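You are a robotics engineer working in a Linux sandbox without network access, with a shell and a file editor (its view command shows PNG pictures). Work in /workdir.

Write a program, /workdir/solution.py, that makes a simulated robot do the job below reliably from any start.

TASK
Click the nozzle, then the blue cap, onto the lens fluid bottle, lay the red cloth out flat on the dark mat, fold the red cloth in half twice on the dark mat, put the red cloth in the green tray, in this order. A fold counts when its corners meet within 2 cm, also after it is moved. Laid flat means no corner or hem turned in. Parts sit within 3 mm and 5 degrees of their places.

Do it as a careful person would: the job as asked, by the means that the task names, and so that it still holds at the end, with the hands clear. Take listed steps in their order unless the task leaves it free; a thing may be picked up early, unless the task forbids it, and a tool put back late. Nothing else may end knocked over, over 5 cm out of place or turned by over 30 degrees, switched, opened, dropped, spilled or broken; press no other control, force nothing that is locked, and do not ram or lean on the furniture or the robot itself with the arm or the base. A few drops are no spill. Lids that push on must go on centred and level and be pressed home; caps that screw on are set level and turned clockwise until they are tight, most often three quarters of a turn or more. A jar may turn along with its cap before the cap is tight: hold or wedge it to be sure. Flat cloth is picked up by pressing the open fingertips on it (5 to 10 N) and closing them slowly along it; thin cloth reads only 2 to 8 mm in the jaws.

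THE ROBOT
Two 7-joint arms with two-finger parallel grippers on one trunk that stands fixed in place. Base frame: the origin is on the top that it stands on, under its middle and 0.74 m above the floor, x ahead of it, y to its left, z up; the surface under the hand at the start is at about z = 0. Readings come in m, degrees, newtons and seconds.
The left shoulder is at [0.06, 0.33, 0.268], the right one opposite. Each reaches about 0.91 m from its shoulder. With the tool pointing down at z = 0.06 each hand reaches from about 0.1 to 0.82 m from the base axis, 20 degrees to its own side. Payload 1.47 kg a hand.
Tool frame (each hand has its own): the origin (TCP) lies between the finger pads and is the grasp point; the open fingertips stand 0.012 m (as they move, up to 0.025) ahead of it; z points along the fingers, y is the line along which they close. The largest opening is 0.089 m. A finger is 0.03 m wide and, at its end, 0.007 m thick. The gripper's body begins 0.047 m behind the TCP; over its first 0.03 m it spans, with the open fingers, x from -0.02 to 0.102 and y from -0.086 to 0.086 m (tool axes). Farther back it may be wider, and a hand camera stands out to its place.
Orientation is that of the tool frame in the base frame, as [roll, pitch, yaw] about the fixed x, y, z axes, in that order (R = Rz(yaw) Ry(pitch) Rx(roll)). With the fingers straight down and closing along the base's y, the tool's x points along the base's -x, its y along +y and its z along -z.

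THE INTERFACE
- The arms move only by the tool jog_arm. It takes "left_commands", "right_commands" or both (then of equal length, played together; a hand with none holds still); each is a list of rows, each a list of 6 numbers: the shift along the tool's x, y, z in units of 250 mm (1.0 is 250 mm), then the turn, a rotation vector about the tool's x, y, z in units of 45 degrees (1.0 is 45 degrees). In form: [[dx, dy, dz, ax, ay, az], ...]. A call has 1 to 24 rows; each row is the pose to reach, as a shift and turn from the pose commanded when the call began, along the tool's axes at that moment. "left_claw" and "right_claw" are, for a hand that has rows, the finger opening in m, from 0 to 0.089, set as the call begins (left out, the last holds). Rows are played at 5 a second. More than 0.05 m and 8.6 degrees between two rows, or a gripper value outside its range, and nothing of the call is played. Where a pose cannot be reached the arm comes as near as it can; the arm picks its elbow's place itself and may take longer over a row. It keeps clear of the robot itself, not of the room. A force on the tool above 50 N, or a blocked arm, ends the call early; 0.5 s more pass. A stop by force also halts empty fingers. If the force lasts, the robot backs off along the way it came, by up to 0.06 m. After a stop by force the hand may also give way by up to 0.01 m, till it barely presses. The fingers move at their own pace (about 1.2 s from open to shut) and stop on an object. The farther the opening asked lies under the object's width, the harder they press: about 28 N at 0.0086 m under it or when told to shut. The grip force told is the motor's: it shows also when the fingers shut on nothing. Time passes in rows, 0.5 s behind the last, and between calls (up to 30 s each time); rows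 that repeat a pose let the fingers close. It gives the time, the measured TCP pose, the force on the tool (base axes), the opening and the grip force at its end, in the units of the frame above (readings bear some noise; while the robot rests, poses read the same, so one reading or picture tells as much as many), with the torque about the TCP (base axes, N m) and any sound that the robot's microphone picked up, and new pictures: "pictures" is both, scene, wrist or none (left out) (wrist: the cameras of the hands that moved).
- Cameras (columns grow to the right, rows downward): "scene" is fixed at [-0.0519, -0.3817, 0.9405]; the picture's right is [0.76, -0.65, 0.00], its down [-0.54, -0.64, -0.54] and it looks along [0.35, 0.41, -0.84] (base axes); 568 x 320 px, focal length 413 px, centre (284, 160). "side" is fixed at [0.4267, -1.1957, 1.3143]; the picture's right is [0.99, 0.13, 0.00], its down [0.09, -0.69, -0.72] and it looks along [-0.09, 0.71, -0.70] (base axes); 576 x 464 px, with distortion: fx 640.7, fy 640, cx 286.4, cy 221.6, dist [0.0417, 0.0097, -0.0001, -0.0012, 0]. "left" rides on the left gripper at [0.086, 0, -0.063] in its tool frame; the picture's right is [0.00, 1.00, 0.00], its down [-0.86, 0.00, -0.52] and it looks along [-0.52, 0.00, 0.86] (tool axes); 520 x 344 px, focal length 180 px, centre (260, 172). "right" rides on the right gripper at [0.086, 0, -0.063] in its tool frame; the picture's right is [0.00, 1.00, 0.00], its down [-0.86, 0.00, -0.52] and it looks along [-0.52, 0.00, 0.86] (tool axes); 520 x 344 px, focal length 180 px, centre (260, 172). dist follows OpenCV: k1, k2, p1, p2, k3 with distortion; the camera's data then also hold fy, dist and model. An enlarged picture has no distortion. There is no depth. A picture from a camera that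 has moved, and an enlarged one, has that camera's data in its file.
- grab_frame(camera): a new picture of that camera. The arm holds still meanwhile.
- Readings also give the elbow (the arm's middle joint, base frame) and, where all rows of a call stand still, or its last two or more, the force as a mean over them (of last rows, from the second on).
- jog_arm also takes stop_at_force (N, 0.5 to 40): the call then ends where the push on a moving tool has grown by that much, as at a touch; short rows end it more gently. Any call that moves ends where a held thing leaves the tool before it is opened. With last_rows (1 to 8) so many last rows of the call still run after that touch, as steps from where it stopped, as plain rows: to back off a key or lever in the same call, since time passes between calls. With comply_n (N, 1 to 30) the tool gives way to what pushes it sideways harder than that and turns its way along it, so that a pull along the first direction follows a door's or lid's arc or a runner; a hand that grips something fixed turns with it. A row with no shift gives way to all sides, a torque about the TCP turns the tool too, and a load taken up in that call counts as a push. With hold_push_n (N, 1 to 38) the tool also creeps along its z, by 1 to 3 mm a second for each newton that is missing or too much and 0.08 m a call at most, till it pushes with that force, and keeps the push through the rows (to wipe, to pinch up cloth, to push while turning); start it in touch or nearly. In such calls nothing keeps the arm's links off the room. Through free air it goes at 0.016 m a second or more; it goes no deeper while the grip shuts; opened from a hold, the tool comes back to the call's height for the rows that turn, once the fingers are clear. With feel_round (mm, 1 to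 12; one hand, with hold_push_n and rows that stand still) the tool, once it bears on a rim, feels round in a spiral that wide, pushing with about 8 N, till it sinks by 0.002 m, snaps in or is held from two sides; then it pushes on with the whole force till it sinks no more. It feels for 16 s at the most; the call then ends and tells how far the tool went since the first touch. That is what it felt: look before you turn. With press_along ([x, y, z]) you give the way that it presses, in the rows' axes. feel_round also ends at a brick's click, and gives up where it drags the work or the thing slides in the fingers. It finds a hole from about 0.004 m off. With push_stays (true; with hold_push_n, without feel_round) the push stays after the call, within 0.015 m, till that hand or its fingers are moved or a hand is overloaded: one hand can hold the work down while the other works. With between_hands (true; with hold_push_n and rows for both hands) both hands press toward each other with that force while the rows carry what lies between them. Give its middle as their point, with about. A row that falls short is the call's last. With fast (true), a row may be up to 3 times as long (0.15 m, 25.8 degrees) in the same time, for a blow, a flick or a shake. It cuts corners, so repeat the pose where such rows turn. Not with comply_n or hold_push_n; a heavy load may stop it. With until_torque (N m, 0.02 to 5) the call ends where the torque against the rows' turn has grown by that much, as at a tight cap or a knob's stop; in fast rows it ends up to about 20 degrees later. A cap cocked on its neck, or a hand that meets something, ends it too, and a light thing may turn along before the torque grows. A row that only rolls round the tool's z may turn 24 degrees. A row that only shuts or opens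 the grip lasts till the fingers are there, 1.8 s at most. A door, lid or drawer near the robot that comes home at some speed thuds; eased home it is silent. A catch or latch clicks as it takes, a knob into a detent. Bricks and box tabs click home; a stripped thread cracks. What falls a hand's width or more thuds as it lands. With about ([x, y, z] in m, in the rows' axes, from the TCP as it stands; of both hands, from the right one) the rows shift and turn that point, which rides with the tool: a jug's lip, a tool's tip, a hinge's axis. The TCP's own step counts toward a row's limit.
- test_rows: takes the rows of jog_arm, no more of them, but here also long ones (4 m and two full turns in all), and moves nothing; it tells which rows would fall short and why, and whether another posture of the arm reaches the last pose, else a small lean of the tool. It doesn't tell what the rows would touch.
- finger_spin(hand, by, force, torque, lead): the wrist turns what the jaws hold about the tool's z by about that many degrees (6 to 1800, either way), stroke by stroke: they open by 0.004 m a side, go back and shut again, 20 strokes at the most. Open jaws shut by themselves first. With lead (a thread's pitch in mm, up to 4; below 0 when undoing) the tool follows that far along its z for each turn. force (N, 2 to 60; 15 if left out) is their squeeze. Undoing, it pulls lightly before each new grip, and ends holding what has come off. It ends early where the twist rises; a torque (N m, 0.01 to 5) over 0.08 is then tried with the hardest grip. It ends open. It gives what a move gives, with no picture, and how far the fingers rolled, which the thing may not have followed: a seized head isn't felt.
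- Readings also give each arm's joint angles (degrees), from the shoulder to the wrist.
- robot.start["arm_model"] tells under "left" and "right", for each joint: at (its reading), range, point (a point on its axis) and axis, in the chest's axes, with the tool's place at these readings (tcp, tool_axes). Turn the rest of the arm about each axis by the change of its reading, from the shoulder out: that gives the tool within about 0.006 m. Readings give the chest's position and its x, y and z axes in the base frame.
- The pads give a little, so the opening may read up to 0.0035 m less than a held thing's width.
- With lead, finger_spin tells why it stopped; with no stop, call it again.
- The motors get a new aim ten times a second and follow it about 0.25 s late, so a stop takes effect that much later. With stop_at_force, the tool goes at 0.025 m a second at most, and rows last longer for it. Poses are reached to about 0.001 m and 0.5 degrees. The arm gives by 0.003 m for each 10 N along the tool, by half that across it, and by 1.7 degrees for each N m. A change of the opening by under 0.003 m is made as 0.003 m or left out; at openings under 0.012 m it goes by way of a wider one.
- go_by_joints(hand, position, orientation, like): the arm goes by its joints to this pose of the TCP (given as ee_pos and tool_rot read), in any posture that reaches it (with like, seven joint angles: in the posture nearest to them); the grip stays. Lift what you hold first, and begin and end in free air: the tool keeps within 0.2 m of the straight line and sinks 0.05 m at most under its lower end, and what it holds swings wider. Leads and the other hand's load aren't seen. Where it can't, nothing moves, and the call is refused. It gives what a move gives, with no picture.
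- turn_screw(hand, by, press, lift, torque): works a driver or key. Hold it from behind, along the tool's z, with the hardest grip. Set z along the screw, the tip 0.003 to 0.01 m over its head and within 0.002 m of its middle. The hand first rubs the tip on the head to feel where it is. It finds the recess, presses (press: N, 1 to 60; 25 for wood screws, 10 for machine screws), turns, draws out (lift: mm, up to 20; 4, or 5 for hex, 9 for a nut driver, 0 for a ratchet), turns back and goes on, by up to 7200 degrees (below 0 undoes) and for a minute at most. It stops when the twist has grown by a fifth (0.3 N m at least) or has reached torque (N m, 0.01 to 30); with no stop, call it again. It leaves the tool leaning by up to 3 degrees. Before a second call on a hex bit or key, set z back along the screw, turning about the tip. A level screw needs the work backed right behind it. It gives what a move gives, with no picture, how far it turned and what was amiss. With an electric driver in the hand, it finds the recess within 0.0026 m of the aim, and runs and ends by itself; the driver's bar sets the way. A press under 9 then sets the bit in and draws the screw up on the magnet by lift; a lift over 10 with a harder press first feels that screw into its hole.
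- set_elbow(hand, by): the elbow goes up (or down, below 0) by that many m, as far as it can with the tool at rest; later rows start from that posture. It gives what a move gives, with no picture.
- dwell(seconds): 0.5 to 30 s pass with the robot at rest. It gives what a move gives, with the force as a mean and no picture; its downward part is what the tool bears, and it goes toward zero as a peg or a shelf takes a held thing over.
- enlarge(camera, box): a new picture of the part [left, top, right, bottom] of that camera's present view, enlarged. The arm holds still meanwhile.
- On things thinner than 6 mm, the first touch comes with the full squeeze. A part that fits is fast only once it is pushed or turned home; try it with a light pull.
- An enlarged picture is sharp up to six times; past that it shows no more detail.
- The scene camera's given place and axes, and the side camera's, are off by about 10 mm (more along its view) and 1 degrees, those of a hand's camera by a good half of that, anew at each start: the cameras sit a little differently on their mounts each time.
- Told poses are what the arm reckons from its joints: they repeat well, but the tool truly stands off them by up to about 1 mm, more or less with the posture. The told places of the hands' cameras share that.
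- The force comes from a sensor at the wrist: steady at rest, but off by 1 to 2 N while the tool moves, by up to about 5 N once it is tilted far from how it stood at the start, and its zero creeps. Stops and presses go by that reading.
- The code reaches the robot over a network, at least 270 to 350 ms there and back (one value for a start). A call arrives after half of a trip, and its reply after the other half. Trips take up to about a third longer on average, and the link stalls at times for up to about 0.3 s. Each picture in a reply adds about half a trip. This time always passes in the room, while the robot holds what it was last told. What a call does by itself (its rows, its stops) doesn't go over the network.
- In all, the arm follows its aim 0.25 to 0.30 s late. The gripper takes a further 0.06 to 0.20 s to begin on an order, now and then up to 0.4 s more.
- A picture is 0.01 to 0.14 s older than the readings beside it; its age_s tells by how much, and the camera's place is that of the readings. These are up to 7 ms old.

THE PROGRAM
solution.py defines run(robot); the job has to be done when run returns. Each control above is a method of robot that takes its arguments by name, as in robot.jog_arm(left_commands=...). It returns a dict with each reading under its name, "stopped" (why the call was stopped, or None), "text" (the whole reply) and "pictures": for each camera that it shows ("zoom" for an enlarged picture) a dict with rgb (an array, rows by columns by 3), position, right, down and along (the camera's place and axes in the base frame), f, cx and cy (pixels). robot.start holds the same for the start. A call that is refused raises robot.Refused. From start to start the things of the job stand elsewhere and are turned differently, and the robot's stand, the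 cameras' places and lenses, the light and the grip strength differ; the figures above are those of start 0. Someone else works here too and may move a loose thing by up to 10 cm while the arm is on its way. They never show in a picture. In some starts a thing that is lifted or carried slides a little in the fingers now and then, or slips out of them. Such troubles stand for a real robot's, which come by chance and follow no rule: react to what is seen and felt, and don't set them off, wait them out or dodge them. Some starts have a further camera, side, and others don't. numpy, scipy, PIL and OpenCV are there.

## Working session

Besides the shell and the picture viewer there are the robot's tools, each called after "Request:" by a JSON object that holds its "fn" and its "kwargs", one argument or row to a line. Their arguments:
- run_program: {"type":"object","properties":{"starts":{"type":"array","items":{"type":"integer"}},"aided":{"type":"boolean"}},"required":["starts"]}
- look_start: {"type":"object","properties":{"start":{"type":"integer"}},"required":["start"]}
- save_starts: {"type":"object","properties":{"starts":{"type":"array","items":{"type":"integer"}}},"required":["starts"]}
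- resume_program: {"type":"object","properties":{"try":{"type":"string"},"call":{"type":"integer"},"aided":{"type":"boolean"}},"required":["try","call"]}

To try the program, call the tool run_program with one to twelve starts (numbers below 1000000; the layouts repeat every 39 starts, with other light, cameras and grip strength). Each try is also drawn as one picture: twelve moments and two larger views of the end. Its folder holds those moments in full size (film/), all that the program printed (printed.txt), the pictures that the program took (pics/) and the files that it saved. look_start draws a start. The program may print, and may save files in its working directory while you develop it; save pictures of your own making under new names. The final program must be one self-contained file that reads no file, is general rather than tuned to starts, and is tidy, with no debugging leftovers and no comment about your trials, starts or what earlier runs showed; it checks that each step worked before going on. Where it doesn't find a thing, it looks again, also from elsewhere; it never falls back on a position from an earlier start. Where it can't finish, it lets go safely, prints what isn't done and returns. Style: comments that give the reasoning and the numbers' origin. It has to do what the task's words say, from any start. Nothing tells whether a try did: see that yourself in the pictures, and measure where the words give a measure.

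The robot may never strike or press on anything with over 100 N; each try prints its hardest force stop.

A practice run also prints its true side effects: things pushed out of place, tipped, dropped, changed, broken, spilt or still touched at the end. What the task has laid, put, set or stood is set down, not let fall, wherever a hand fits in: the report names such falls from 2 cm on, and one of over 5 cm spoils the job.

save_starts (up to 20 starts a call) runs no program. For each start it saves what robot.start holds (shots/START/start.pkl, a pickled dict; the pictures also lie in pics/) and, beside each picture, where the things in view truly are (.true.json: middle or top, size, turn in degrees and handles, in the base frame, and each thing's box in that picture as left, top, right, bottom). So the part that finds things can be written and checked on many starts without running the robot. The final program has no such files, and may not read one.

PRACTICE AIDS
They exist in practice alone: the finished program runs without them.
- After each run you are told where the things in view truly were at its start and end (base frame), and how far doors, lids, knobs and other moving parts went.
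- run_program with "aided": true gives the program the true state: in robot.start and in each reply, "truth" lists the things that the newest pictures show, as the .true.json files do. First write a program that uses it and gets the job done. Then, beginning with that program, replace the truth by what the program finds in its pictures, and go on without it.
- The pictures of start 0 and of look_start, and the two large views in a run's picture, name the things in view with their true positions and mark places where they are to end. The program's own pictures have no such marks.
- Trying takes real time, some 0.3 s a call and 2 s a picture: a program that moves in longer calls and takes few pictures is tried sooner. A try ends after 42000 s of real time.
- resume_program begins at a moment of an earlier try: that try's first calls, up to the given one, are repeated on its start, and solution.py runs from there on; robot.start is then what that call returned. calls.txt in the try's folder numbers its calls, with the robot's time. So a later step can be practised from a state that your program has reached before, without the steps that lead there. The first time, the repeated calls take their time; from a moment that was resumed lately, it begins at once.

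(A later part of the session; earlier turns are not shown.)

```bash
cd /workdir && cat dev/motion.py dev/vision.py dev/space.py
```

```text
import cv2
import numpy as np
from scipy import ndimage, optimize
from scipy.spatial.transform import Rotation

HANDS = ("left", "right")
OTHER = {"left": "right", "right": "left"}
SHOULDER = {"left": np.array([0.06, 0.33, 0.268]), "right": np.array([0.06, -0.33, 0.268])}
ROW_TIME = 0.2      # rows are played at 5 a second
MAX_ROWS = 24       # rows in one call
OPEN = 0.089        # largest opening of the jaws


class Failed(Exception):
    """A step did not work; the message says which."""


def unit(v):
    v = np.asarray(v, float)
    return v / max(np.linalg.norm(v), 1e-12)


def dist(a, b):
    return float(np.linalg.norm(np.subtract(a, b)))


def azimuth(v):
    return float(np.degrees(np.arctan2(v[1], v[0])))


def heading(degrees):
    return np.array([np.cos(np.radians(degrees)), np.sin(np.radians(degrees))])


def left_of(v):
    return np.array([-v[1], v[0]])


def wrap(degrees, period=360.0):
    return (degrees + period / 2) % period - period / 2


class Pose:
    """A pose of the tool: the TCP, the azimuth of the camera's side (yaw), and a lean.

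    The yaw is not wrapped, so it also says which way round the wrist has to turn. The lean is a
    level vector, in degrees, toward which the fingers point away from straight down.
    """

    def __init__(self, xy, z, yaw, lean=(0.0, 0.0)):
        self.p = np.array([xy[0], xy[1], z], float)
        self.yaw = float(yaw)
        self.lean = np.array(lean, float)

    @property
    def xy(self):
        return self.p[:2]

    @property
    def z(self):
        return self.p[2]

    @property
    def R(self):
        tip = Rotation.from_rotvec([self.lean[1], -self.lean[0], 0.0], degrees=True)
        return (tip * Rotation.from_euler("xyz", [180, 0, self.yaw], degrees=True)).as_matrix()

    @staticmethod
    def from_matrix(p, R, yaw_near):
        lean = unit(R[:2, 2]) * np.degrees(np.arccos(np.clip(-R[2, 2], -1, 1)))
        upright = Rotation.from_rotvec([-lean[1], lean[0], 0.0], degrees=True).as_matrix() @ R
        return Pose(p, p[2], yaw_near + wrap(azimuth(upright[:, 0]) - yaw_near), lean)

    def but(self, xy=None, z=None, yaw=None, lean=None):
        return Pose(self.xy if xy is None else xy, self.z if z is None else z,
                    self.yaw if yaw is None else yaw, self.lean if lean is None else lean)

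    def toward(self, other, t):
        p = self.p + (other.p - self.p) * t
        return Pose(p, p[2], self.yaw + (other.yaw - self.yaw) * t,
                    self.lean + (other.lean - self.lean) * t)


def arm_azimuth(hand, xy):
    return azimuth(np.asarray(xy)[:2] - SHOULDER[hand][:2])


def arm_radius(hand, xy):
    return dist(np.asarray(xy)[:2], SHOULDER[hand][:2])


def wrist_yaw(hand, xy, yaw, period=360.0):
    """The equal of this yaw that leaves the last joint nearest the middle of its range."""
    middle = arm_azimuth(hand, xy)
    return middle + wrap(yaw - middle, period)


def stretch(hand, pose):
    """Distance from shoulder to wrist centre (arm model: 0.247 m up the tool, 0.076 m inward)."""
    along = pose.R[:, 2]
    flange = pose.p - 0.247 * along - SHOULDER[hand]
    return float(np.linalg.norm(flange - 0.076 * unit(flange - along * (flange @ along))))


def within_reach(hand, pose):
    """The pose, leant outward or inward as far as the arm needs.

    By the arm model the wrist can be 0.135 to 0.649 m from the shoulder; these limits leave some bend.
    """
    outward = heading(arm_azimuth(hand, pose.xy)) * (1 if stretch(hand, pose) > 0.4 else -1)
    for lean in range(0, 70, 2):
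        leant = pose.but(lean=pose.lean + outward * lean)
        if 0.155 < stretch(hand, leant) < 0.62:
            break
    return leant


class Arms:
    """The robot's two arms, moved in base coordinates."""

    def __init__(self, robot):
        self.robot = robot
        self.reading = robot.start
        self.aim = {hand: self.measured(hand) for hand in HANDS}
        self.pushed = set()

    def note(self, reply):
        if "left_ee_pos" in reply:
            self.reading = reply
        return reply

    def measured(self, hand):
        p = np.array(self.reading[hand + "_ee_pos"], float)
        R = Rotation.from_euler("xyz", self.reading[hand + "_tool_rot"], degrees=True).as_matrix()
        # The last joint tells which turn the wrist is on; the two arms are mirror images.
        joint = self.reading[hand + "_joint angles"][6]
        return Pose.from_matrix(p, R, arm_azimuth(hand, p) + (joint if hand == "left" else -joint))

    def opening(self, hand):
        return self.reading[hand + "_grip_width"]

    def force(self, hand):
        return np.array(self.reading[hand + "_contact_force"], float)

    def rows(self, hand, poses):
        p, R = self.aim[hand].p, self.aim[hand].R
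        return [[*map(float, R.T @ (pose.p - p) / 0.25),
                 *map(float, Rotation.from_matrix(R.T @ pose.R).as_rotvec(degrees=True) / 45)]
                for pose in poses]

    def play(self, paths, claw=None, **options):
        """Play equally long lists of poses, one a row. True if they were all reached."""
        for first in range(0, len(next(iter(paths.values()))), MAX_ROWS):
            call = dict(options)
            for hand, path in paths.items():
                call[hand + "_commands"] = self.rows(hand, path[first:first + MAX_ROWS])
                if claw is not None and first == 0:
                    call[hand + "_claw"] = float(claw[hand] if isinstance(claw, dict) else claw)
            reply = self.note(self.robot.jog_arm(**call))
            cut = bool(reply["stopped"]) or "out of reach" in reply["text"]
            for hand, path in paths.items():
                # A held push leaves the commanded pose deeper than the tool, by an untold amount;
                # the two agree again once the tool has been moved into free air.
                last = path[first:first + MAX_ROWS][-1]
                if "hold_push_n" in options:
                    self.pushed.add(hand)
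                    last = self.measured(hand)
                elif hand in self.pushed and last.z > self.aim[hand].z + 0.01:
                    self.pushed.remove(hand)
                    last = self.measured(hand)
                self.aim[hand] = self.measured(hand) if cut else last
            if cut:
                return False
        return True

    def move(self, goals, speed=0.22, turn=40.0, rest=0, **options):
        """Go through poses (a pose or a list for each hand) in straight lines, the hands in step."""
        goals = {hand: goal if isinstance(goal, list) else [goal] for hand, goal in goals.items()}
        paths = {hand: [self.aim[hand]] for hand in goals}
        for leg in zip(*goals.values()):
            starts = [path[-1] for path in paths.values()]
            seconds = max(max(dist(a.p, b.p) / speed, (abs(a.yaw - b.yaw) + dist(a.lean, b.lean)) / turn)
                          for a, b in zip(starts, leg))
            count = max(1, int(np.ceil(seconds / ROW_TIME)))
            for path, a, b in zip(paths.values(), starts, leg):
                path += [a.toward(b, step / count) for step in range(1, count + 1)]
        return self.play({hand: path[1:] + path[-1:] * rest for hand, path in paths.items()}, **options)

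    def swing(self, hand, pose):
        """Go through free air by the joints, to the posture with the elbow straight up.

        Left to themselves over many moves, the elbows wander outward until they meet a wall.
        """
        side = 1 if hand == "right" else -1
        bearing, radius = arm_azimuth(hand, pose.xy), arm_radius(hand, pose.xy)
        # Shoulder, elbow and wrist pitch need only be rough; these hold for a hand held high.
        like = [side * bearing, 170 * (radius - 0.47), 0, 195 - 190 * radius, 0, 75, side * (bearing - pose.yaw)]
        turn = Rotation.from_matrix(pose.R).as_euler("xyz", degrees=True)
        reply = self.note(self.robot.go_by_joints(hand=hand, position=pose.p.tolist(), orientation=turn.tolist(),
                                                  like=[float(angle) for angle in like]))
        self.aim[hand] = self.measured(hand)
        self.pushed.discard(hand)
        return not reply["stopped"]

    def stay(self, hands, rows=1, **options):
        return self.play({hand: [self.aim[hand]] * rows for hand in hands}, **options)

CAMERA_IN_TOOL = np.array([0.086, 0.0, -0.063])


class Picture:
    """A picture and its camera; the mount's error (turn, then shift, in camera axes) is taken out."""

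    def __init__(self, data, mount=np.zeros(6)):
        self.data = data
        self.rgb = data["rgb"]
        told = np.stack([data["right"], data["down"], data["along"]], axis=1).astype(float)
        told = Rotation.from_matrix(told).as_matrix()
        self.axes = told @ Rotation.from_rotvec(mount[:3]).as_matrix()
        self.position = np.asarray(data["position"], float) + told @ mount[3:]
        self.f = float(data["f"])
        # The told centre counts from the picture's edge, array indices from the first pixel's middle.
        self.centre = np.array([data["cx"], data["cy"]], float) - 0.5

    def project(self, points):
        local = (np.asarray(points, float) - self.position) @ self.axes
        return self.centre + self.f * local[..., :2] / np.maximum(local[..., 2:], 1e-4)

    def ray(self, pixels):
        flat = (np.asarray(pixels, float) - self.centre) / self.f
        return np.concatenate([flat, np.ones_like(flat[..., :1])], axis=-1) @ self.axes.T

    def on_plane(self, pixels, z):
        """Where the rays of these pixels meet the level plane at height z (x and y)."""
        ray = self.ray(pixels)
        return self.position[:2] + ray[..., :2] * (z - self.position[2]) / ray[..., 2:]

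    def shows(self, pixels, margin=1):
        height, width = self.rgb.shape[:2]
        return ((pixels[..., 0] >= margin) & (pixels[..., 0] <= width - 1 - margin)
                & (pixels[..., 1] >= margin) & (pixels[..., 1] <= height - 1 - margin))

    def clear_of_fingers(self, pixels):
        """False for the wedge low in a hand camera's view that the open fingers can cover."""
        flat = (pixels - self.centre) / self.f
        u, v = np.abs(flat[..., 0]), flat[..., 1]
        return (v < 0.19) | ((u < 0.33) & (v < 0.6))

    def sample(self, pixels):
        """Colours (floats) at these pixels; black outside the picture."""
        shape = pixels.shape[:-1]
        flat = pixels.reshape(-1, 2)
        planes = [ndimage.map_coordinates(self.rgb[..., k], [flat[:, 1], flat[:, 0]], order=1, output=float)
                  for k in range(3)]
        return np.stack(planes, axis=-1).reshape(*shape, 3)


def at_height(xy, z):
    xy = np.asarray(xy, float)
    return np.concatenate([xy, np.full_like(xy[..., :1], z)], axis=-1)


class Plan:
    """A picture redrawn as seen from straight above, for things at height z; columns run along x."""

    def __init__(self, picture, low, high, step, z=0.0):
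        self.low, self.step = np.asarray(low, float), step
        x, y = np.meshgrid(np.arange(low[0], high[0], step), np.arange(low[1], high[1], step))
        pixels = picture.project(at_height(np.stack([x, y], axis=-1), z))
        self.seen = picture.shows(pixels) & picture.clear_of_fingers(pixels)
        self.rgb = cv2.remap(picture.rgb.astype(np.float32), pixels.astype(np.float32), None, cv2.INTER_LINEAR)

    def place(self, cells):
        return self.low + np.asarray(cells, float) * self.step

    def cell(self, xy):
        return (np.asarray(xy, float) - self.low) / self.step


def camera_over(hand, xy, height, yaw, lean=15.0):
    """The pose that puts the hand's camera over xy.

    The camera looks 31 degrees toward the fingers; with a lean of 15 degrees it sees about 29
    degrees to either side of straight down before the picture ends or the fingers begin.
    """
    pose = Pose(xy, height, wrist_yaw(hand, xy, yaw), heading(yaw) * lean)
    p = pose.p - pose.R @ CAMERA_IN_TOOL
    return pose.but(xy=p, z=p[2])


class Rectangle:
    """A rectangle on the table: its middle, the azimuth of its first axis and its two sizes."""

    def __init__(self, middle, yaw, size):
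        self.middle, self.yaw, self.size = np.array(middle, float), float(yaw), np.array(size, float)
        self.axes = np.array([heading(yaw), heading(yaw + 90)])

    @staticmethod
    def around(points):
        middle, size, yaw = cv2.minAreaRect((np.asarray(points) * 1000).astype(np.float32))
        quarter_turns = round(yaw / 90)
        return Rectangle(np.array(middle) / 1000, yaw - 90 * quarter_turns,
                         np.roll(size, quarter_turns) / 1000)

    def corners(self):
        """Counterclockwise."""
        return self.middle + np.array([[1, 1], [-1, 1], [-1, -1], [1, -1]]) * self.size / 2 @ self.axes

    def outside(self, xy):
        """How far a point lies outside (below 0: inside)."""
        over = np.abs((np.asarray(xy) - self.middle) @ self.axes.T) - self.size / 2
        return np.linalg.norm(np.maximum(over, 0), axis=-1) + np.minimum(over.max(axis=-1), 0)


def warmth(rgb):
    """Red against blue, free of brightness: about 0.1 on the wooden table, below 0 on the mat."""
    return (rgb[..., 0] - rgb[..., 2]) / (rgb.sum(axis=-1) + 10)


def greenness(rgb):
    return (rgb[..., 1] - np.maximum(rgb[..., 0], rgb[..., 2])) / (rgb.sum(axis=-1) + 10)


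def redness(rgb):
    return (rgb[..., 0] - np.maximum(rgb[..., 1], rgb[..., 2])) / (rgb.sum(axis=-1) + 10)


def disc(radius):
    return cv2.getStructuringElement(cv2.MORPH_ELLIPSE, (2 * radius + 1, 2 * radius + 1))


def blobs(mask):
    """The connected parts of a mask, the largest first."""
    count, labels, stats, _ = cv2.connectedComponentsWithStats(mask.astype(np.uint8), connectivity=4)
    for label in 1 + np.argsort(-stats[1:, cv2.CC_STAT_AREA]):
        yield labels == label


def outline(mask):
    contours, _ = cv2.findContours(mask.astype(np.uint8), cv2.RETR_EXTERNAL, cv2.CHAIN_APPROX_NONE)
    return max(contours, key=len)[:, 0].astype(float)


def find_mat(pictures):
    """The mat, roughly: the largest patch in front of the robot that is both dark and cool."""
    plans = [Plan(picture, (0.05, -0.35), (0.75, 0.65), 0.004) for picture in pictures]
    votes = np.zeros(plans[0].seen.shape)
    for plan in plans:
        rgb = cv2.GaussianBlur(plan.rgb, (0, 0), 1)
        plain = plan.seen & (greenness(rgb) < 0.05) & (redness(rgb) < 0.15)
        level = np.clip(128 + 500 * warmth(rgb), 0, 255).astype(np.uint8)
        cool = level <= cv2.threshold(level[plain], 0, 255, cv2.THRESH_OTSU)[0]
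        dark = rgb.mean(axis=-1) < 1.8 * np.median(rgb.mean(axis=-1)[plain & cool])
        votes += np.where(plain & cool & dark, 1, -1) * plan.seen
    patch = next(blobs(cv2.morphologyEx((votes > 0).astype(np.uint8), cv2.MORPH_OPEN, disc(5))), None)
    if patch is None or patch.sum() * 0.004 ** 2 < 0.08:
        return None
    return Rectangle.around(plans[0].place(outline(patch)))


def mat_edge_pixels(picture, mat, reach):
    """Pixels on the mat's four edges, searched up to `reach` to either side of where they should be."""
    corners, pixels, sides = mat.corners(), [], []
    offsets = np.arange(-reach - 0.008, reach + 0.008, 0.0005)
    for side in range(4):
        a, b = corners[side], corners[(side + 1) % 4]
        outward = -left_of(unit(b - a))
        for share in np.linspace(0.04, 0.96, 36):
            line = picture.project(at_height(a + (b - a) * share + offsets[:, None] * outward, 0.0))
            if not np.all(picture.shows(line, 3) & picture.clear_of_fingers(line)):
                continue
            rgb = picture.sample(line)
            inner, outer = rgb[:8].mean(axis=0), rgb[-8:].mean(axis=0)
            if not 0.08 < warmth(outer) - warmth(inner) < 0.3 or outer.sum() < 1.15 * inner.sum():
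                continue
            # The edge is where the colour has gone half the way from the mat's to the table's.
            part = (rgb - inner) @ (outer - inner) / np.sum((outer - inner) ** 2)
            k = int(np.argmax(part > 0.5))
            if np.abs(rgb - inner - part[:, None] * (outer - inner)).max() > 0.2 * np.linalg.norm(outer - inner) \
                    or part[k:].min() < 0.45 or k == 0:
                continue
            pixels.append(line[k - 1] + (line[k] - line[k - 1]) * (0.5 - part[k - 1]) / (part[k] - part[k - 1]))
            sides.append(side)
    return np.reshape(pixels, (-1, 2)), np.array(sides, int)


def calibrate(views, mat):
    """Fit both hand cameras' mount errors, and the mat, to the mat's edges in (hand, picture) views.

    Seen with the wrist turned different ways, the edges only agree when the mounts are right.
    """
    def unpack(x):
        return {"left": x[:6], "right": x[6:12]}, Rectangle(x[12:14], np.degrees(x[14]), x[15:17])

    def residuals(x, edges):
        mounts, rectangle = unpack(x)
        # The mounts are told to be good to some 0.6 degrees and 6 mm.
        parts = [x[:12] / np.tile([0.01, 0.01, 0.01, 0.006, 0.006, 0.006], 2)]
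        for (hand, data), (pixels, sides) in zip(views, edges):
            ends = Picture(data, mounts[hand]).project(at_height(rectangle.corners(), 0.0))
            along = np.roll(ends, -1, axis=0) - ends
            across = along[:, ::-1] * [1, -1] / np.linalg.norm(along, axis=1, keepdims=True)
            parts.append(np.sum((pixels - ends[sides]) * across[sides], axis=1) / 0.4)
        return np.concatenate(parts)

    x = np.concatenate([np.zeros(12), mat.middle, [np.radians(mat.yaw)], mat.size])
    for reach in (0.025, 0.008, 0.003):
        mounts, mat = unpack(x)
        edges = [mat_edge_pixels(Picture(data, mounts[hand]), mat, reach) for hand, data in views]
        fit = optimize.least_squares(residuals, x, args=(edges,), loss="soft_l1", x_scale=0.01)
        x = fit.x
    mounts, mat = unpack(x)
    return mounts, mat, float(np.median(np.abs(fit.fun[12:])) * 0.4), [len(sides) for _, sides in edges]


def body(hand, pose):
    """Balls (x, y, z, radius) that cover the arm at this pose, with its elbow up.

    The hand's sizes are those told for the gripper and its camera; upper arm (0.298 m) and forearm
    (0.351 m) come from the arm model.
    """
    R, shoulder = pose.R, SHOULDER[hand]
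    own = np.array([[0, 0, 0.005, 0.025], [0, 0.055, -0.055, 0.032], [0, -0.055, -0.055, 0.032],
                    [0.075, 0.025, -0.075, 0.035], [0.075, -0.025, -0.075, 0.035],
                    [0, 0, -0.09, 0.05], [0, 0, -0.14, 0.05], [0, 0, -0.19, 0.05], [0, 0, -0.25, 0.055]])
    flange = pose.p - 0.247 * R[:, 2] - shoulder
    wrist = flange - 0.076 * unit(flange - R[:, 2] * (flange @ R[:, 2]))
    span = np.linalg.norm(wrist)
    along = (0.298 ** 2 - 0.351 ** 2 + span ** 2) / (2 * span)
    up = unit(np.array([0, 0, span ** 2]) - wrist * wrist[2])
    elbow = wrist / span * along + up * np.sqrt(max(0.298 ** 2 - along ** 2, 0))
    links = np.vstack([np.linspace(wrist, elbow, 7), np.linspace(elbow, 0 * elbow, 6)[1:]]) + shoulder
    return np.vstack([np.c_[pose.p + own[:, :3] @ R.T, own[:, 3]], np.c_[links, np.full(len(links), 0.06)]])


def gap(balls, others):
    between = np.linalg.norm(balls[:, None, :3] - others[None, :, :3], axis=2)
    return float((between - balls[:, None, 3] - others[None, :, 3]).min())


def post(xy, height, radius):
    return np.array([[xy[0], xy[1], z, radius] for z in np.arange(0, height + 0.001, radius)])


class Room:
    """What is known of the table: the mat, the tray and the places of the small things."""

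    def __init__(self):
        self.mat = self.tray = None
        self.things = {}

    def margin(self, poses):
        """The least room, in m, that the hands at these poses have; below 0 they can't be there."""
        balls = {hand: body(hand, pose) for hand, pose in poses.items()}
        room = [gap(*balls.values())] if len(balls) == 2 else []
        for hand, pose in poses.items():
            own = balls[hand]
            room += [0.645 - stretch(hand, pose), stretch(hand, pose) - 0.138, arm_radius(hand, pose.xy) - 0.15,
                     (168 - abs(pose.yaw - arm_azimuth(hand, pose.xy))) / 1000,
                     # A wall stands 10 cm behind the mat, and further right a window sill juts out to 6 cm.
                     self.mat.middle[0] + self.mat.size[0] / 2
                     - (own[:, 0] + own[:, 3] - np.where(own[:, 1] - own[:, 3] < self.mat.middle[1] - 0.1, 0.055, 0.085)).max(),
                     gap(own[:9], np.vstack([post((0, 0), 0.6, 0.035), post(SHOULDER[hand], 0.27, 0.065)]))]
            if "bottle" in self.things:
                room.append(gap(own, post(self.things["bottle"], 0.08, 0.026)) - 0.01)
            if pose.z < 0.055:
                room.append(abs(self.tray.outside(pose.xy)) - 0.025)
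        return min(room)
```

```bash
cd /workdir && cat dev/clothsee.py dev/bench.py dev/devtools.py dev/aid.py dev/aid2.py dev/r8.py
```

```text
SIDE = 0.29     # the cloth is a square of this side


class Tip:
    """A point where the cloth's outline turns outward sharply."""

    def __init__(self, shape, index):
        line, count = shape.line, len(shape.line)
        self.index = index
        fits = []
        for way in (1, -1):
            arm = line[(index + way * np.arange(3, 15)) % count]
            middle = arm.mean(axis=0)
            _, spread, axes = np.linalg.svd(arm - middle)
            fits.append((middle, axes[0] * np.sign(axes[0] @ (arm[-1] - arm[0])), spread[1] / np.sqrt(len(arm))))
        (p, a, bend_a), (q, b, bend_b) = fits
        self.arms = (a, b)
        self.angle = float(np.degrees(np.arccos(np.clip(a @ b, -1, 1))))
        self.inward = unit(a + b + 0.01 * left_of(a - b))
        self.xy = line[index]
        apex = p + a * np.linalg.lstsq(np.c_[a, -b], q - p, rcond=None)[0][0]
        self.blunt = dist(apex, self.xy)
        self.bend = max(bend_a, bend_b)
        if self.blunt < 0.005:
            self.xy = apex


class Shape:
    """The cloth as one picture shows it from above."""

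    def __init__(self, plan, mask):
        self.plan, self.mask = plan, mask
        self.area = mask.sum() * plan.step ** 2
        self.middle = plan.place(np.argwhere(mask).mean(axis=0)[::-1])
        raw = ndimage.gaussian_filter1d(plan.place(outline(mask)), 1.2, axis=0, mode="wrap")
        if cv2.contourArea(raw.astype(np.float32), oriented=True) < 0:
            raw = raw[::-1]
        raw = np.vstack([raw, raw[:1]])
        run = np.r_[0, np.cumsum(np.linalg.norm(np.diff(raw, axis=0), axis=1))]
        # The outline runs counterclockwise with a point every 2 mm.
        self.line = np.stack([np.interp(np.arange(0, run[-1], 0.002), run, raw[:, k]) for k in (0, 1)], axis=1)
        ahead, behind = np.roll(self.line, -7, axis=0) - self.line, self.line - np.roll(self.line, 7, axis=0)
        turn = np.degrees(np.arctan2(behind[:, 0] * ahead[:, 1] - behind[:, 1] * ahead[:, 0],
                                     np.sum(behind * ahead, axis=1)))
        peaks = (turn > 35) & (turn == ndimage.maximum_filter1d(turn, 15, mode="wrap"))
        self.tips = [Tip(self, index) for index in np.flatnonzero(peaks)]
        self.whole = not (cv2.dilate(mask.astype(np.uint8), disc(4)) & ~plan.seen).any()
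        self.corners = self.fit_corners()
        self.sides = np.linalg.norm(np.roll(self.corners, -1, axis=0) - self.corners, axis=1)
        self.missing = np.array([-self.depth(corner) for corner in self.corners])

    def fit_corners(self):
        """Counterclockwise corners of the four straight lines that follow the outline best."""
        box = Rectangle.around(self.line).corners()
        corners = box
        for _ in range(2):
            along = np.roll(corners, -1, axis=0) - corners
            length = np.maximum(np.linalg.norm(along, axis=1), 1e-6)
            offset = self.line[:, None] - corners
            share = np.sum(offset * along, axis=2) / length ** 2
            away = np.abs(offset[..., 0] * along[:, 1] - offset[..., 1] * along[:, 0]) / length
            fits = []
            for side in range(4):
                points = self.line[(away.argmin(axis=1) == side) & (np.abs(share[:, side] - 0.5) < 0.4)]
                if len(points) < 10:
                    return box
                fits.append(cv2.fitLine((points * 1000).astype(np.float32), cv2.DIST_HUBER, 1.0, 0.01, 0.01)[:, 0])
            corners = np.array([(a[2:] + a[:2] * np.linalg.lstsq(np.c_[a[:2], -b[:2]], b[2:] - a[2:], rcond=None)[0][0])
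                                for a, b in zip(np.roll(fits, 1, axis=0), fits)], float) / 1000
            if np.abs(corners - box).max() > 0.05:
                return box
        return corners

    def depth(self, xy):
        """How far inside the outline a point lies (below 0: outside)."""
        return cv2.pointPolygonTest((self.line * 1000).astype(np.float32), tuple(np.asarray(xy) * 1000.0), True) / 1000


def find_cloth(picture, around, reach=0.3, step=0.001, z=0.002):
    """The largest red patch near a place, or None."""
    plan = Plan(picture, np.asarray(around) - reach, np.asarray(around) + reach, step, z)
    red = redness(cv2.GaussianBlur(plan.rgb, (0, 0), 0.7)) * plan.seen
    core = next(blobs(cv2.morphologyEx((red > 0.2).astype(np.uint8), cv2.MORPH_OPEN, disc(2))), None)
    if core is None or core.sum() * step ** 2 < 0.004:
        return None
    mask = next(m for m in blobs(red > 0.5 * np.median(red[core])) if (m & core).any())
    return Shape(plan, ndimage.binary_fill_holes(mask))

FINGERTIP = 0.025   # nearly shut, the fingertips stand this far ahead of the TCP
CLEAR = 0.20        # at this height the fingers pass over everything on the table


def by_fingertips(hand, xy, yaw, lean=(0.0, 0.0)):
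    """The pose whose fingertips touch the table at xy."""
    pose = within_reach(hand, Pose(xy, FINGERTIP, wrist_yaw(hand, xy, yaw), lean))
    return pose.but(xy=pose.xy - FINGERTIP * pose.R[:2, 2])


class Bench(Arms):
    """The arms with their cameras, and what they have found out about the table."""

    def __init__(self, robot):
        super().__init__(robot)
        self.room = Room()
        self.mounts = {hand: np.zeros(6) for hand in HANDS}
        # Where a hand waits: high, on its own side, out of the other hand's way and view.
        self.parking = {"left": Pose((0.26, 0.48), 0.28, 10), "right": Pose((0.33, -0.27), 0.30, 0)}

    def go(self, hand, pose):
        """Take an empty hand to a pose high over the table, with its fingers open."""
        if self.aim[hand].z < CLEAR - 0.01 or self.opening(hand) < OPEN - 0.005:
            self.move({hand: self.aim[hand].but(z=max(CLEAR, self.aim[hand].z))}, claw=OPEN)
        try:
            self.swing(hand, pose)
        except self.robot.Refused:
            self.move({hand: within_reach(hand, pose)}, rest=1)

    def park(self, hand):
        if dist(self.aim[hand].p, self.parking[hand].p) > 0.01:
            self.go(hand, self.parking[hand])

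    def picture(self, hand):
        return Picture(self.note(self.robot.grab_frame(camera=hand))["pictures"][hand], self.mounts[hand])

    def close_up(self, hand, picture, points, border=8):
        """An enlarged picture of the part of the present view that holds these points."""
        pixels = picture.project(points)
        low = np.maximum(pixels.min(axis=0) - border, 0)
        high = np.minimum(pixels.max(axis=0) + border, picture.rgb.shape[1::-1])
        box = [int(edge) for edge in (*low, *high)]
        return Picture(self.robot.enlarge(camera=hand, box=box)["pictures"]["zoom"], self.mounts[hand])

    def look(self, hand, xy, height, yaw):
        self.park(OTHER[hand])
        self.go(hand, camera_over(hand, xy, height, yaw))
        return self.picture(hand)

    def touch(self, hand, pose):
        """Lower the hand at this place until the fingertips meet what lies there."""
        # The force reading wavers while the tool moves, so a stop in mid-air is no touch.
        for _ in range(3):
            self.move({hand: pose.but(z=FINGERTIP - 0.02)}, speed=0.025, stop_at_force=3)
            if self.aim[hand].z < FINGERTIP + 0.012:
                return True
        return False

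    def shift(self, hands, by=(0.0, 0.0), up=0.0, **options):
        return self.move({hand: self.aim[hand].but(xy=self.aim[hand].xy + by, z=self.aim[hand].z + up)
                          for hand in hands}, **options)

    def rise(self, hands, z=CLEAR, **options):
        return self.move({hand: within_reach(hand, self.aim[hand].but(z=z)) for hand in hands}, **options)

# ---------------------------------------------------------------- dev only
import time, json, pickle, traceback
np.set_printoptions(precision=4, suppress=True, linewidth=200)
_LOG=open('log.txt','w'); _T0=time.time()
def LOG(*a): print(*a,file=_LOG,flush=True)
def extra(r):
    return ' / '.join(l for l in r['text'].split('\n') if not l.startswith(('time','left_','right_','chest')) and 'joints allow' not in l)
class Spy:
    """wraps robot: logs each call, keeps truth"""
    def __init__(s,robot):
        s._r=robot; s.start=robot.start; s.Refused=robot.Refused; s.truth={}; s.n=0; s._t(robot.start)
    def _t(s,r):
        for t in r.get('truth') or []: s.truth[t['name']]=t
    def __getattr__(s,name):
        f=getattr(s._r,name)
        def g(**kw):
            r=f(**kw); s._t(r); s.n+=1
            if name in ('jog_arm','go_by_joints','dwell','set_elbow'):
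                hs=[h for h in HANDS if h+'_commands' in kw or kw.get('hand')==h] or HANDS
                o={k:v for k,v in kw.items() if not k.endswith('commands') and k not in ('like','orientation','position')}
                LOG(f"  #{s.n} {name} t{r['time']} real{time.time()-_T0:.0f}",o,*[f"| {h[0]} n{len(kw.get(h+'_commands',[]))} {r[h+'_ee_pos']} F{r[h+'_contact_force']} w{r[h+'_grip_width']} g{r[h+'_grasp_force']} J{[round(j) for j in r[h+'_joint angles']]}" for h in hs],extra(r)[:260])
            return r
        return g
def truecloth(a,tag=''):
    a.note(a.robot.grab_frame(camera='scene')) if 'red cloth' not in a.robot.truth or tag!='nopic' else None
    t=a.robot.truth['red cloth']; LOG(tag,'CLOTH',t['own_corners'],'open',t['lies_open'],'top',t['top_z']); return np.array(t['own_corners'])
def project(pic,P):
    d=np.asarray(P,float)-pic['position']; z=d@pic['along']
    return np.stack([pic['cx']+pic['f']*(d@pic['right'])/z, pic['cy']+pic['f']*(d@pic['down'])/z],-1)
def snap(a,cam,P=None,zoom=1,name=None):
    pic=a.note(a.robot.grab_frame(camera=cam))['pictures'][cam]
    if P is not None:
        u,v=project(pic,P); H,W=pic['rgb'].shape[:2]; w,h=W/zoom,H/zoom
        l=np.clip(u-w/2,0,W-w); t=np.clip(v-h/2,0,H-h)
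        pic=a.robot.enlarge(camera=cam,box=[int(l),int(t),int(l+w),int(t+h)])['pictures']['zoom']
    if name: cv2.imwrite(f'v_{name}.png',pic['rgb'][:,:,::-1])
    return pic
def variant(robot):
    return int(abs(robot.start['right_ee_pos'][0]*1e4+robot.start['left_ee_pos'][1]*1e4))

class Var:
    def __init__(s): s.rng=np.random.default_rng(0); s.now={}
    def pick(s,name,opts):
        v=opts[int(s.rng.integers(len(opts)))]; s.now[name]=v; LOG('PICK',name,v); return v
V=Var(); DATA=[]; COUNT=[0]
def spread_of(C): return max(dist(a,b) for a in C for b in C)
def truth(w,tag,shot=False):
    b=w.bench; pic=b.note(b.robot.grab_frame(camera='scene'))['pictures']['scene']; t=b.robot.truth['red cloth']; C=np.array(t['own_corners'])
    if shot:
        u,v=project(pic,(C.mean(0)+b.aim['right'].p)/2); l=np.clip(u-130,0,568-260); tp=np.clip(v-73,0,320-146)
        z=b.robot.enlarge(camera='scene',box=[int(l),int(tp),int(l+260),int(tp+146)])['pictures']['zoom']; cv2.imwrite(f's_{COUNT[0]:02d}_{tag}.jpg',z['rgb'][:,:,::-1])
    LOG('TRUTH',tag,C.tolist(),'open',t['lies_open'],'top',t['top_z'],'d',[round(dist(C[i],C[j])*1000) for i,j in ((0,1),(1,2),(2,3),(3,0),(0,2),(1,3))]); return C
def keep(w,hand,tag):
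    b=w.bench; pic=b.picture(hand); DATA.append(dict(tag=tag,n=COUNT[0],pic=pic.data,mount=b.mounts[hand],truth=b.robot.truth['red cloth'],hand=hand,aim={h:(p.p,p.yaw,p.lean) for h,p in b.aim.items()}))
def label(w,sh,pic,hand,tag):
    b=w.bench; t=b.robot.truth['red cloth']; C=np.array(t['own_corners']); COUNT[0]+=1
    for tip in sh.tips:
        d=np.linalg.norm(C[:,:2]-tip.xy,axis=1); tip.k=int(np.argmin(d)) if d.min()<0.011 else None; tip.high=tip.k is not None and C[tip.k,2]>0.004
    LOG('LOOK',COUNT[0],tag,'call',b.robot.n,'t',b.reading['time'],'area %.3f'%(sh.area/SIDE**2),'open',t['lies_open'],'top',t['top_z'],'sides',(sh.sides*1000).round(),'miss',(sh.missing*1000).round(),'d',[round(dist(C[i],C[j])*1000) for i,j in ((0,1),(1,2),(2,3),(3,0),(0,2),(1,3))],[(tp.k,round(tp.angle)) for tp in sh.tips])
    DATA.append(dict(tag=tag,n=COUNT[0],pic=pic.data,mount=b.mounts[hand],truth=t,mid=sh.middle)); pickle.dump(DATA,open('data.pkl','wb'))
    im=np.ascontiguousarray(np.clip(sh.plan.rgb,0,255).astype(np.uint8)[::-1,:,::-1]); w.im=im; w.plan=sh.plan; w.name=f'v_{COUNT[0]:02d}{tag}.jpg'; sh.C=C
    for q in C: x,y=sh.plan.cell(q[:2]).astype(int); cv2.circle(im,(x,len(im)-1-y),3,(0,255,255),-1)
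    cv2.putText(im,'%.2f'%t['lies_open'],(420,40),0,1.1,(255,255,255),2); cv2.imwrite(w.name,im)
def mark(w,pts,note=''):
    for p in pts: x,y=w.plan.cell(p).astype(int); cv2.circle(w.im,(x,len(w.im)-1-y),8,(255,255,0),2)
    cv2.putText(w.im,note,(10,505),0,1.1,(255,255,255),2); cv2.imwrite(w.name,w.im)
def setup(robot):
    b=Bench(Spy(robot)); T=b.robot.truth; V.rng=np.random.default_rng(variant(robot)); pics=[]
    b.park('left')
    for h,xy,z,yaw in (('right',(0.36,0.0),0.36,-80),('right',(0.26,-0.03),0.40,10),('right',(0.28,0.03),0.42,100),('left',(0.38,0.18),0.45,0),('left',(0.36,0.12),0.36,-100),('left',(0.38,0.25),0.40,90)):
        pics.append((h,b.look(h,xy,z,yaw).data))
    mat=find_mat([Picture(p) for _,p in pics]); b.mounts,mat,res,_=calibrate(pics,mat); r=b.room
    r.mat=mat; r.tray=Rectangle(T['green tray']['centre'][:2],T['green tray']['yaw'],(0.222,0.222)); r.things['bottle']=np.array(T['lens fluid bottle']['centre'][:2]); r.things['cloth']=np.array(T['red cloth']['centre'][:2])
    b.parking['left']=Pose((0.26,max(0.48,mat.middle[1]+0.36)),0.28,10)
    pickle.dump((b.mounts,mat.middle,mat.yaw,mat.size),open('calib.pkl','wb')); return b
def corner_chance(t): return (t.k is not None)*(1.0-0.3*t.high)-min(abs(t.angle-90)/60,0.5)-t.blunt*20
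def pair_worth(sh,A,B):
    adj=A.k is not None and B.k is not None and (A.k-B.k)%2==1
    d=dist(A.xy,B.xy)
    return corner_chance(A)+corner_chance(B)+adj*1.5+min(d,0.3)*4-2.0*(d>0.34 and sh.area>0.40*SIDE**2)
def is_flat(sh): return sh.area>0.98*SIDE**2 and sh.sides.min()>0.278 and sh.missing.max()<0.0115
def is_nearly_flat(sh): return sh.area>0.89*SIDE**2 and sh.sides.min()>0.24 and sh.missing.max()<0.017

LAYS={'old':((0.18,0.165),(0.13,0.14),(0.03,0.05),(0.015,0.034)),
 'skim150':((0.225,0.152),(0.16,0.148),(0.03,0.05),(0.015,0.034)),
 'skim135':((0.225,0.155),(0.215,0.137),(0.15,0.133),(0.03,0.05),(0.015,0.034)),
 'slope':((0.225,0.16),(0.015,0.036)),
 'lowdrag':((0.225,0.16),(0.18,0.135),(0.09,0.05),(0.015,0.036)),
 'middrag':((0.225,0.16),(0.15,0.09),(0.06,0.085),(0.015,0.036))}
def offsets(C,way,mid):
    a=(C[:,:2]-mid)@way; s=(C[:,:2]-mid)@left_of(way); o=np.argsort(s)
    if np.ptp(s)>0.15: return 'across',[round(1000*abs(a[i]-a[j])) for i,j in (o[:2],o[2:])],'along',[round(1000*abs(s[i]-s[j])) for i,j in (o[:2],o[2:])]
    return 'spread %.0f'%(1000*spread_of(C)),'a',(a*1000).round(),'s',(s*1000).round(),'z',(C[:,2]*1000).round()
def lay_trials(w,lay,end,way):
    b=w.bench; at=lambda before,z:carried(lay[-1],end-way*before,z); names=[list(LAYS)[i] for i in V.rng.permutation(len(LAYS))[:NTRIALS]]
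    for n,name in enumerate(names):
        first=LAYS[name][0][0]
        if n: b.move(by_hand([at(0.10,0.12),at(0.16,0.19)]),speed=0.15)
        b.move(by_hand([at(first+0.01,0.19)]),speed=0.1,rest=3)
        b.move(by_hand([at(*p) for p in LAYS[name]]),speed=0.12,rest=1)
        LOG('LAID',n,name,*offsets(truth(w,'laid'),way,end))
    rel=V.pick('rel',('old','low','drop'))
    if rel=='old': b.stay(HANDS,2,claw=0.02); path=((-0.01,0.04),(-0.015,CLEAR))
    elif rel=='low': b.stay(HANDS,2,claw=0.014); path=((0.012,0.032),(-0.03,0.032),(-0.035,CLEAR))
    else: b.move(by_hand([at(0.01,0.045)]),speed=0.05); b.stay(HANDS,2,claw=0.03); path=((-0.025,0.045),(-0.035,CLEAR))
    b.move(by_hand([at(*p) for p in path]),speed=0.08)
    LOG('RELEASED',rel,*offsets(truth(w,'released'),way,end),'top',b.robot.truth['red cloth']['top_z'])
def run(robot):
    b=setup(robot); w=ClothWork(b); LOG('PLACE',w.place)
    for cycle in range(CYCLES):
        if time.time()-_T0>LIMIT: break
        try:
            sh=w.lay_flat(); LOG('STAGE flat')
            closed=w.fold_once(sh)
            if closed is None: LOG('STAGE fold1 none'); w.fetch(w.view(tag='x')); continue
            sh=w.view(tag='strip'); LOG('STAGE fold1')
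            if not (0.13<sh.sides.min() and np.sort(sh.sides)[1]<0.17 and np.sort(sh.sides)[2]>0.26): continue
            front=w.fold_again(sh,closed)
            if front is None: LOG('STAGE fold2 none'); continue
            sh=w.view(tag='packet'); LOG('STAGE fold2 spread %.0f'%(1000*spread_of(sh.C)))
            ok=w.to_tray(sh,front)
            sh=w.view(tag='tray'); LOG('STAGE tray',ok,'spread %.0f'%(1000*spread_of(sh.C)))
        except (Failed,robot.Refused) as e: LOG('EXC',repr(e)[:300]); w.let_go(HANDS)
        except Exception: LOG('EXC',traceback.format_exc()); break
CYCLES=1; LIMIT=1300; ROUNDS=10; NTRIALS=4
```

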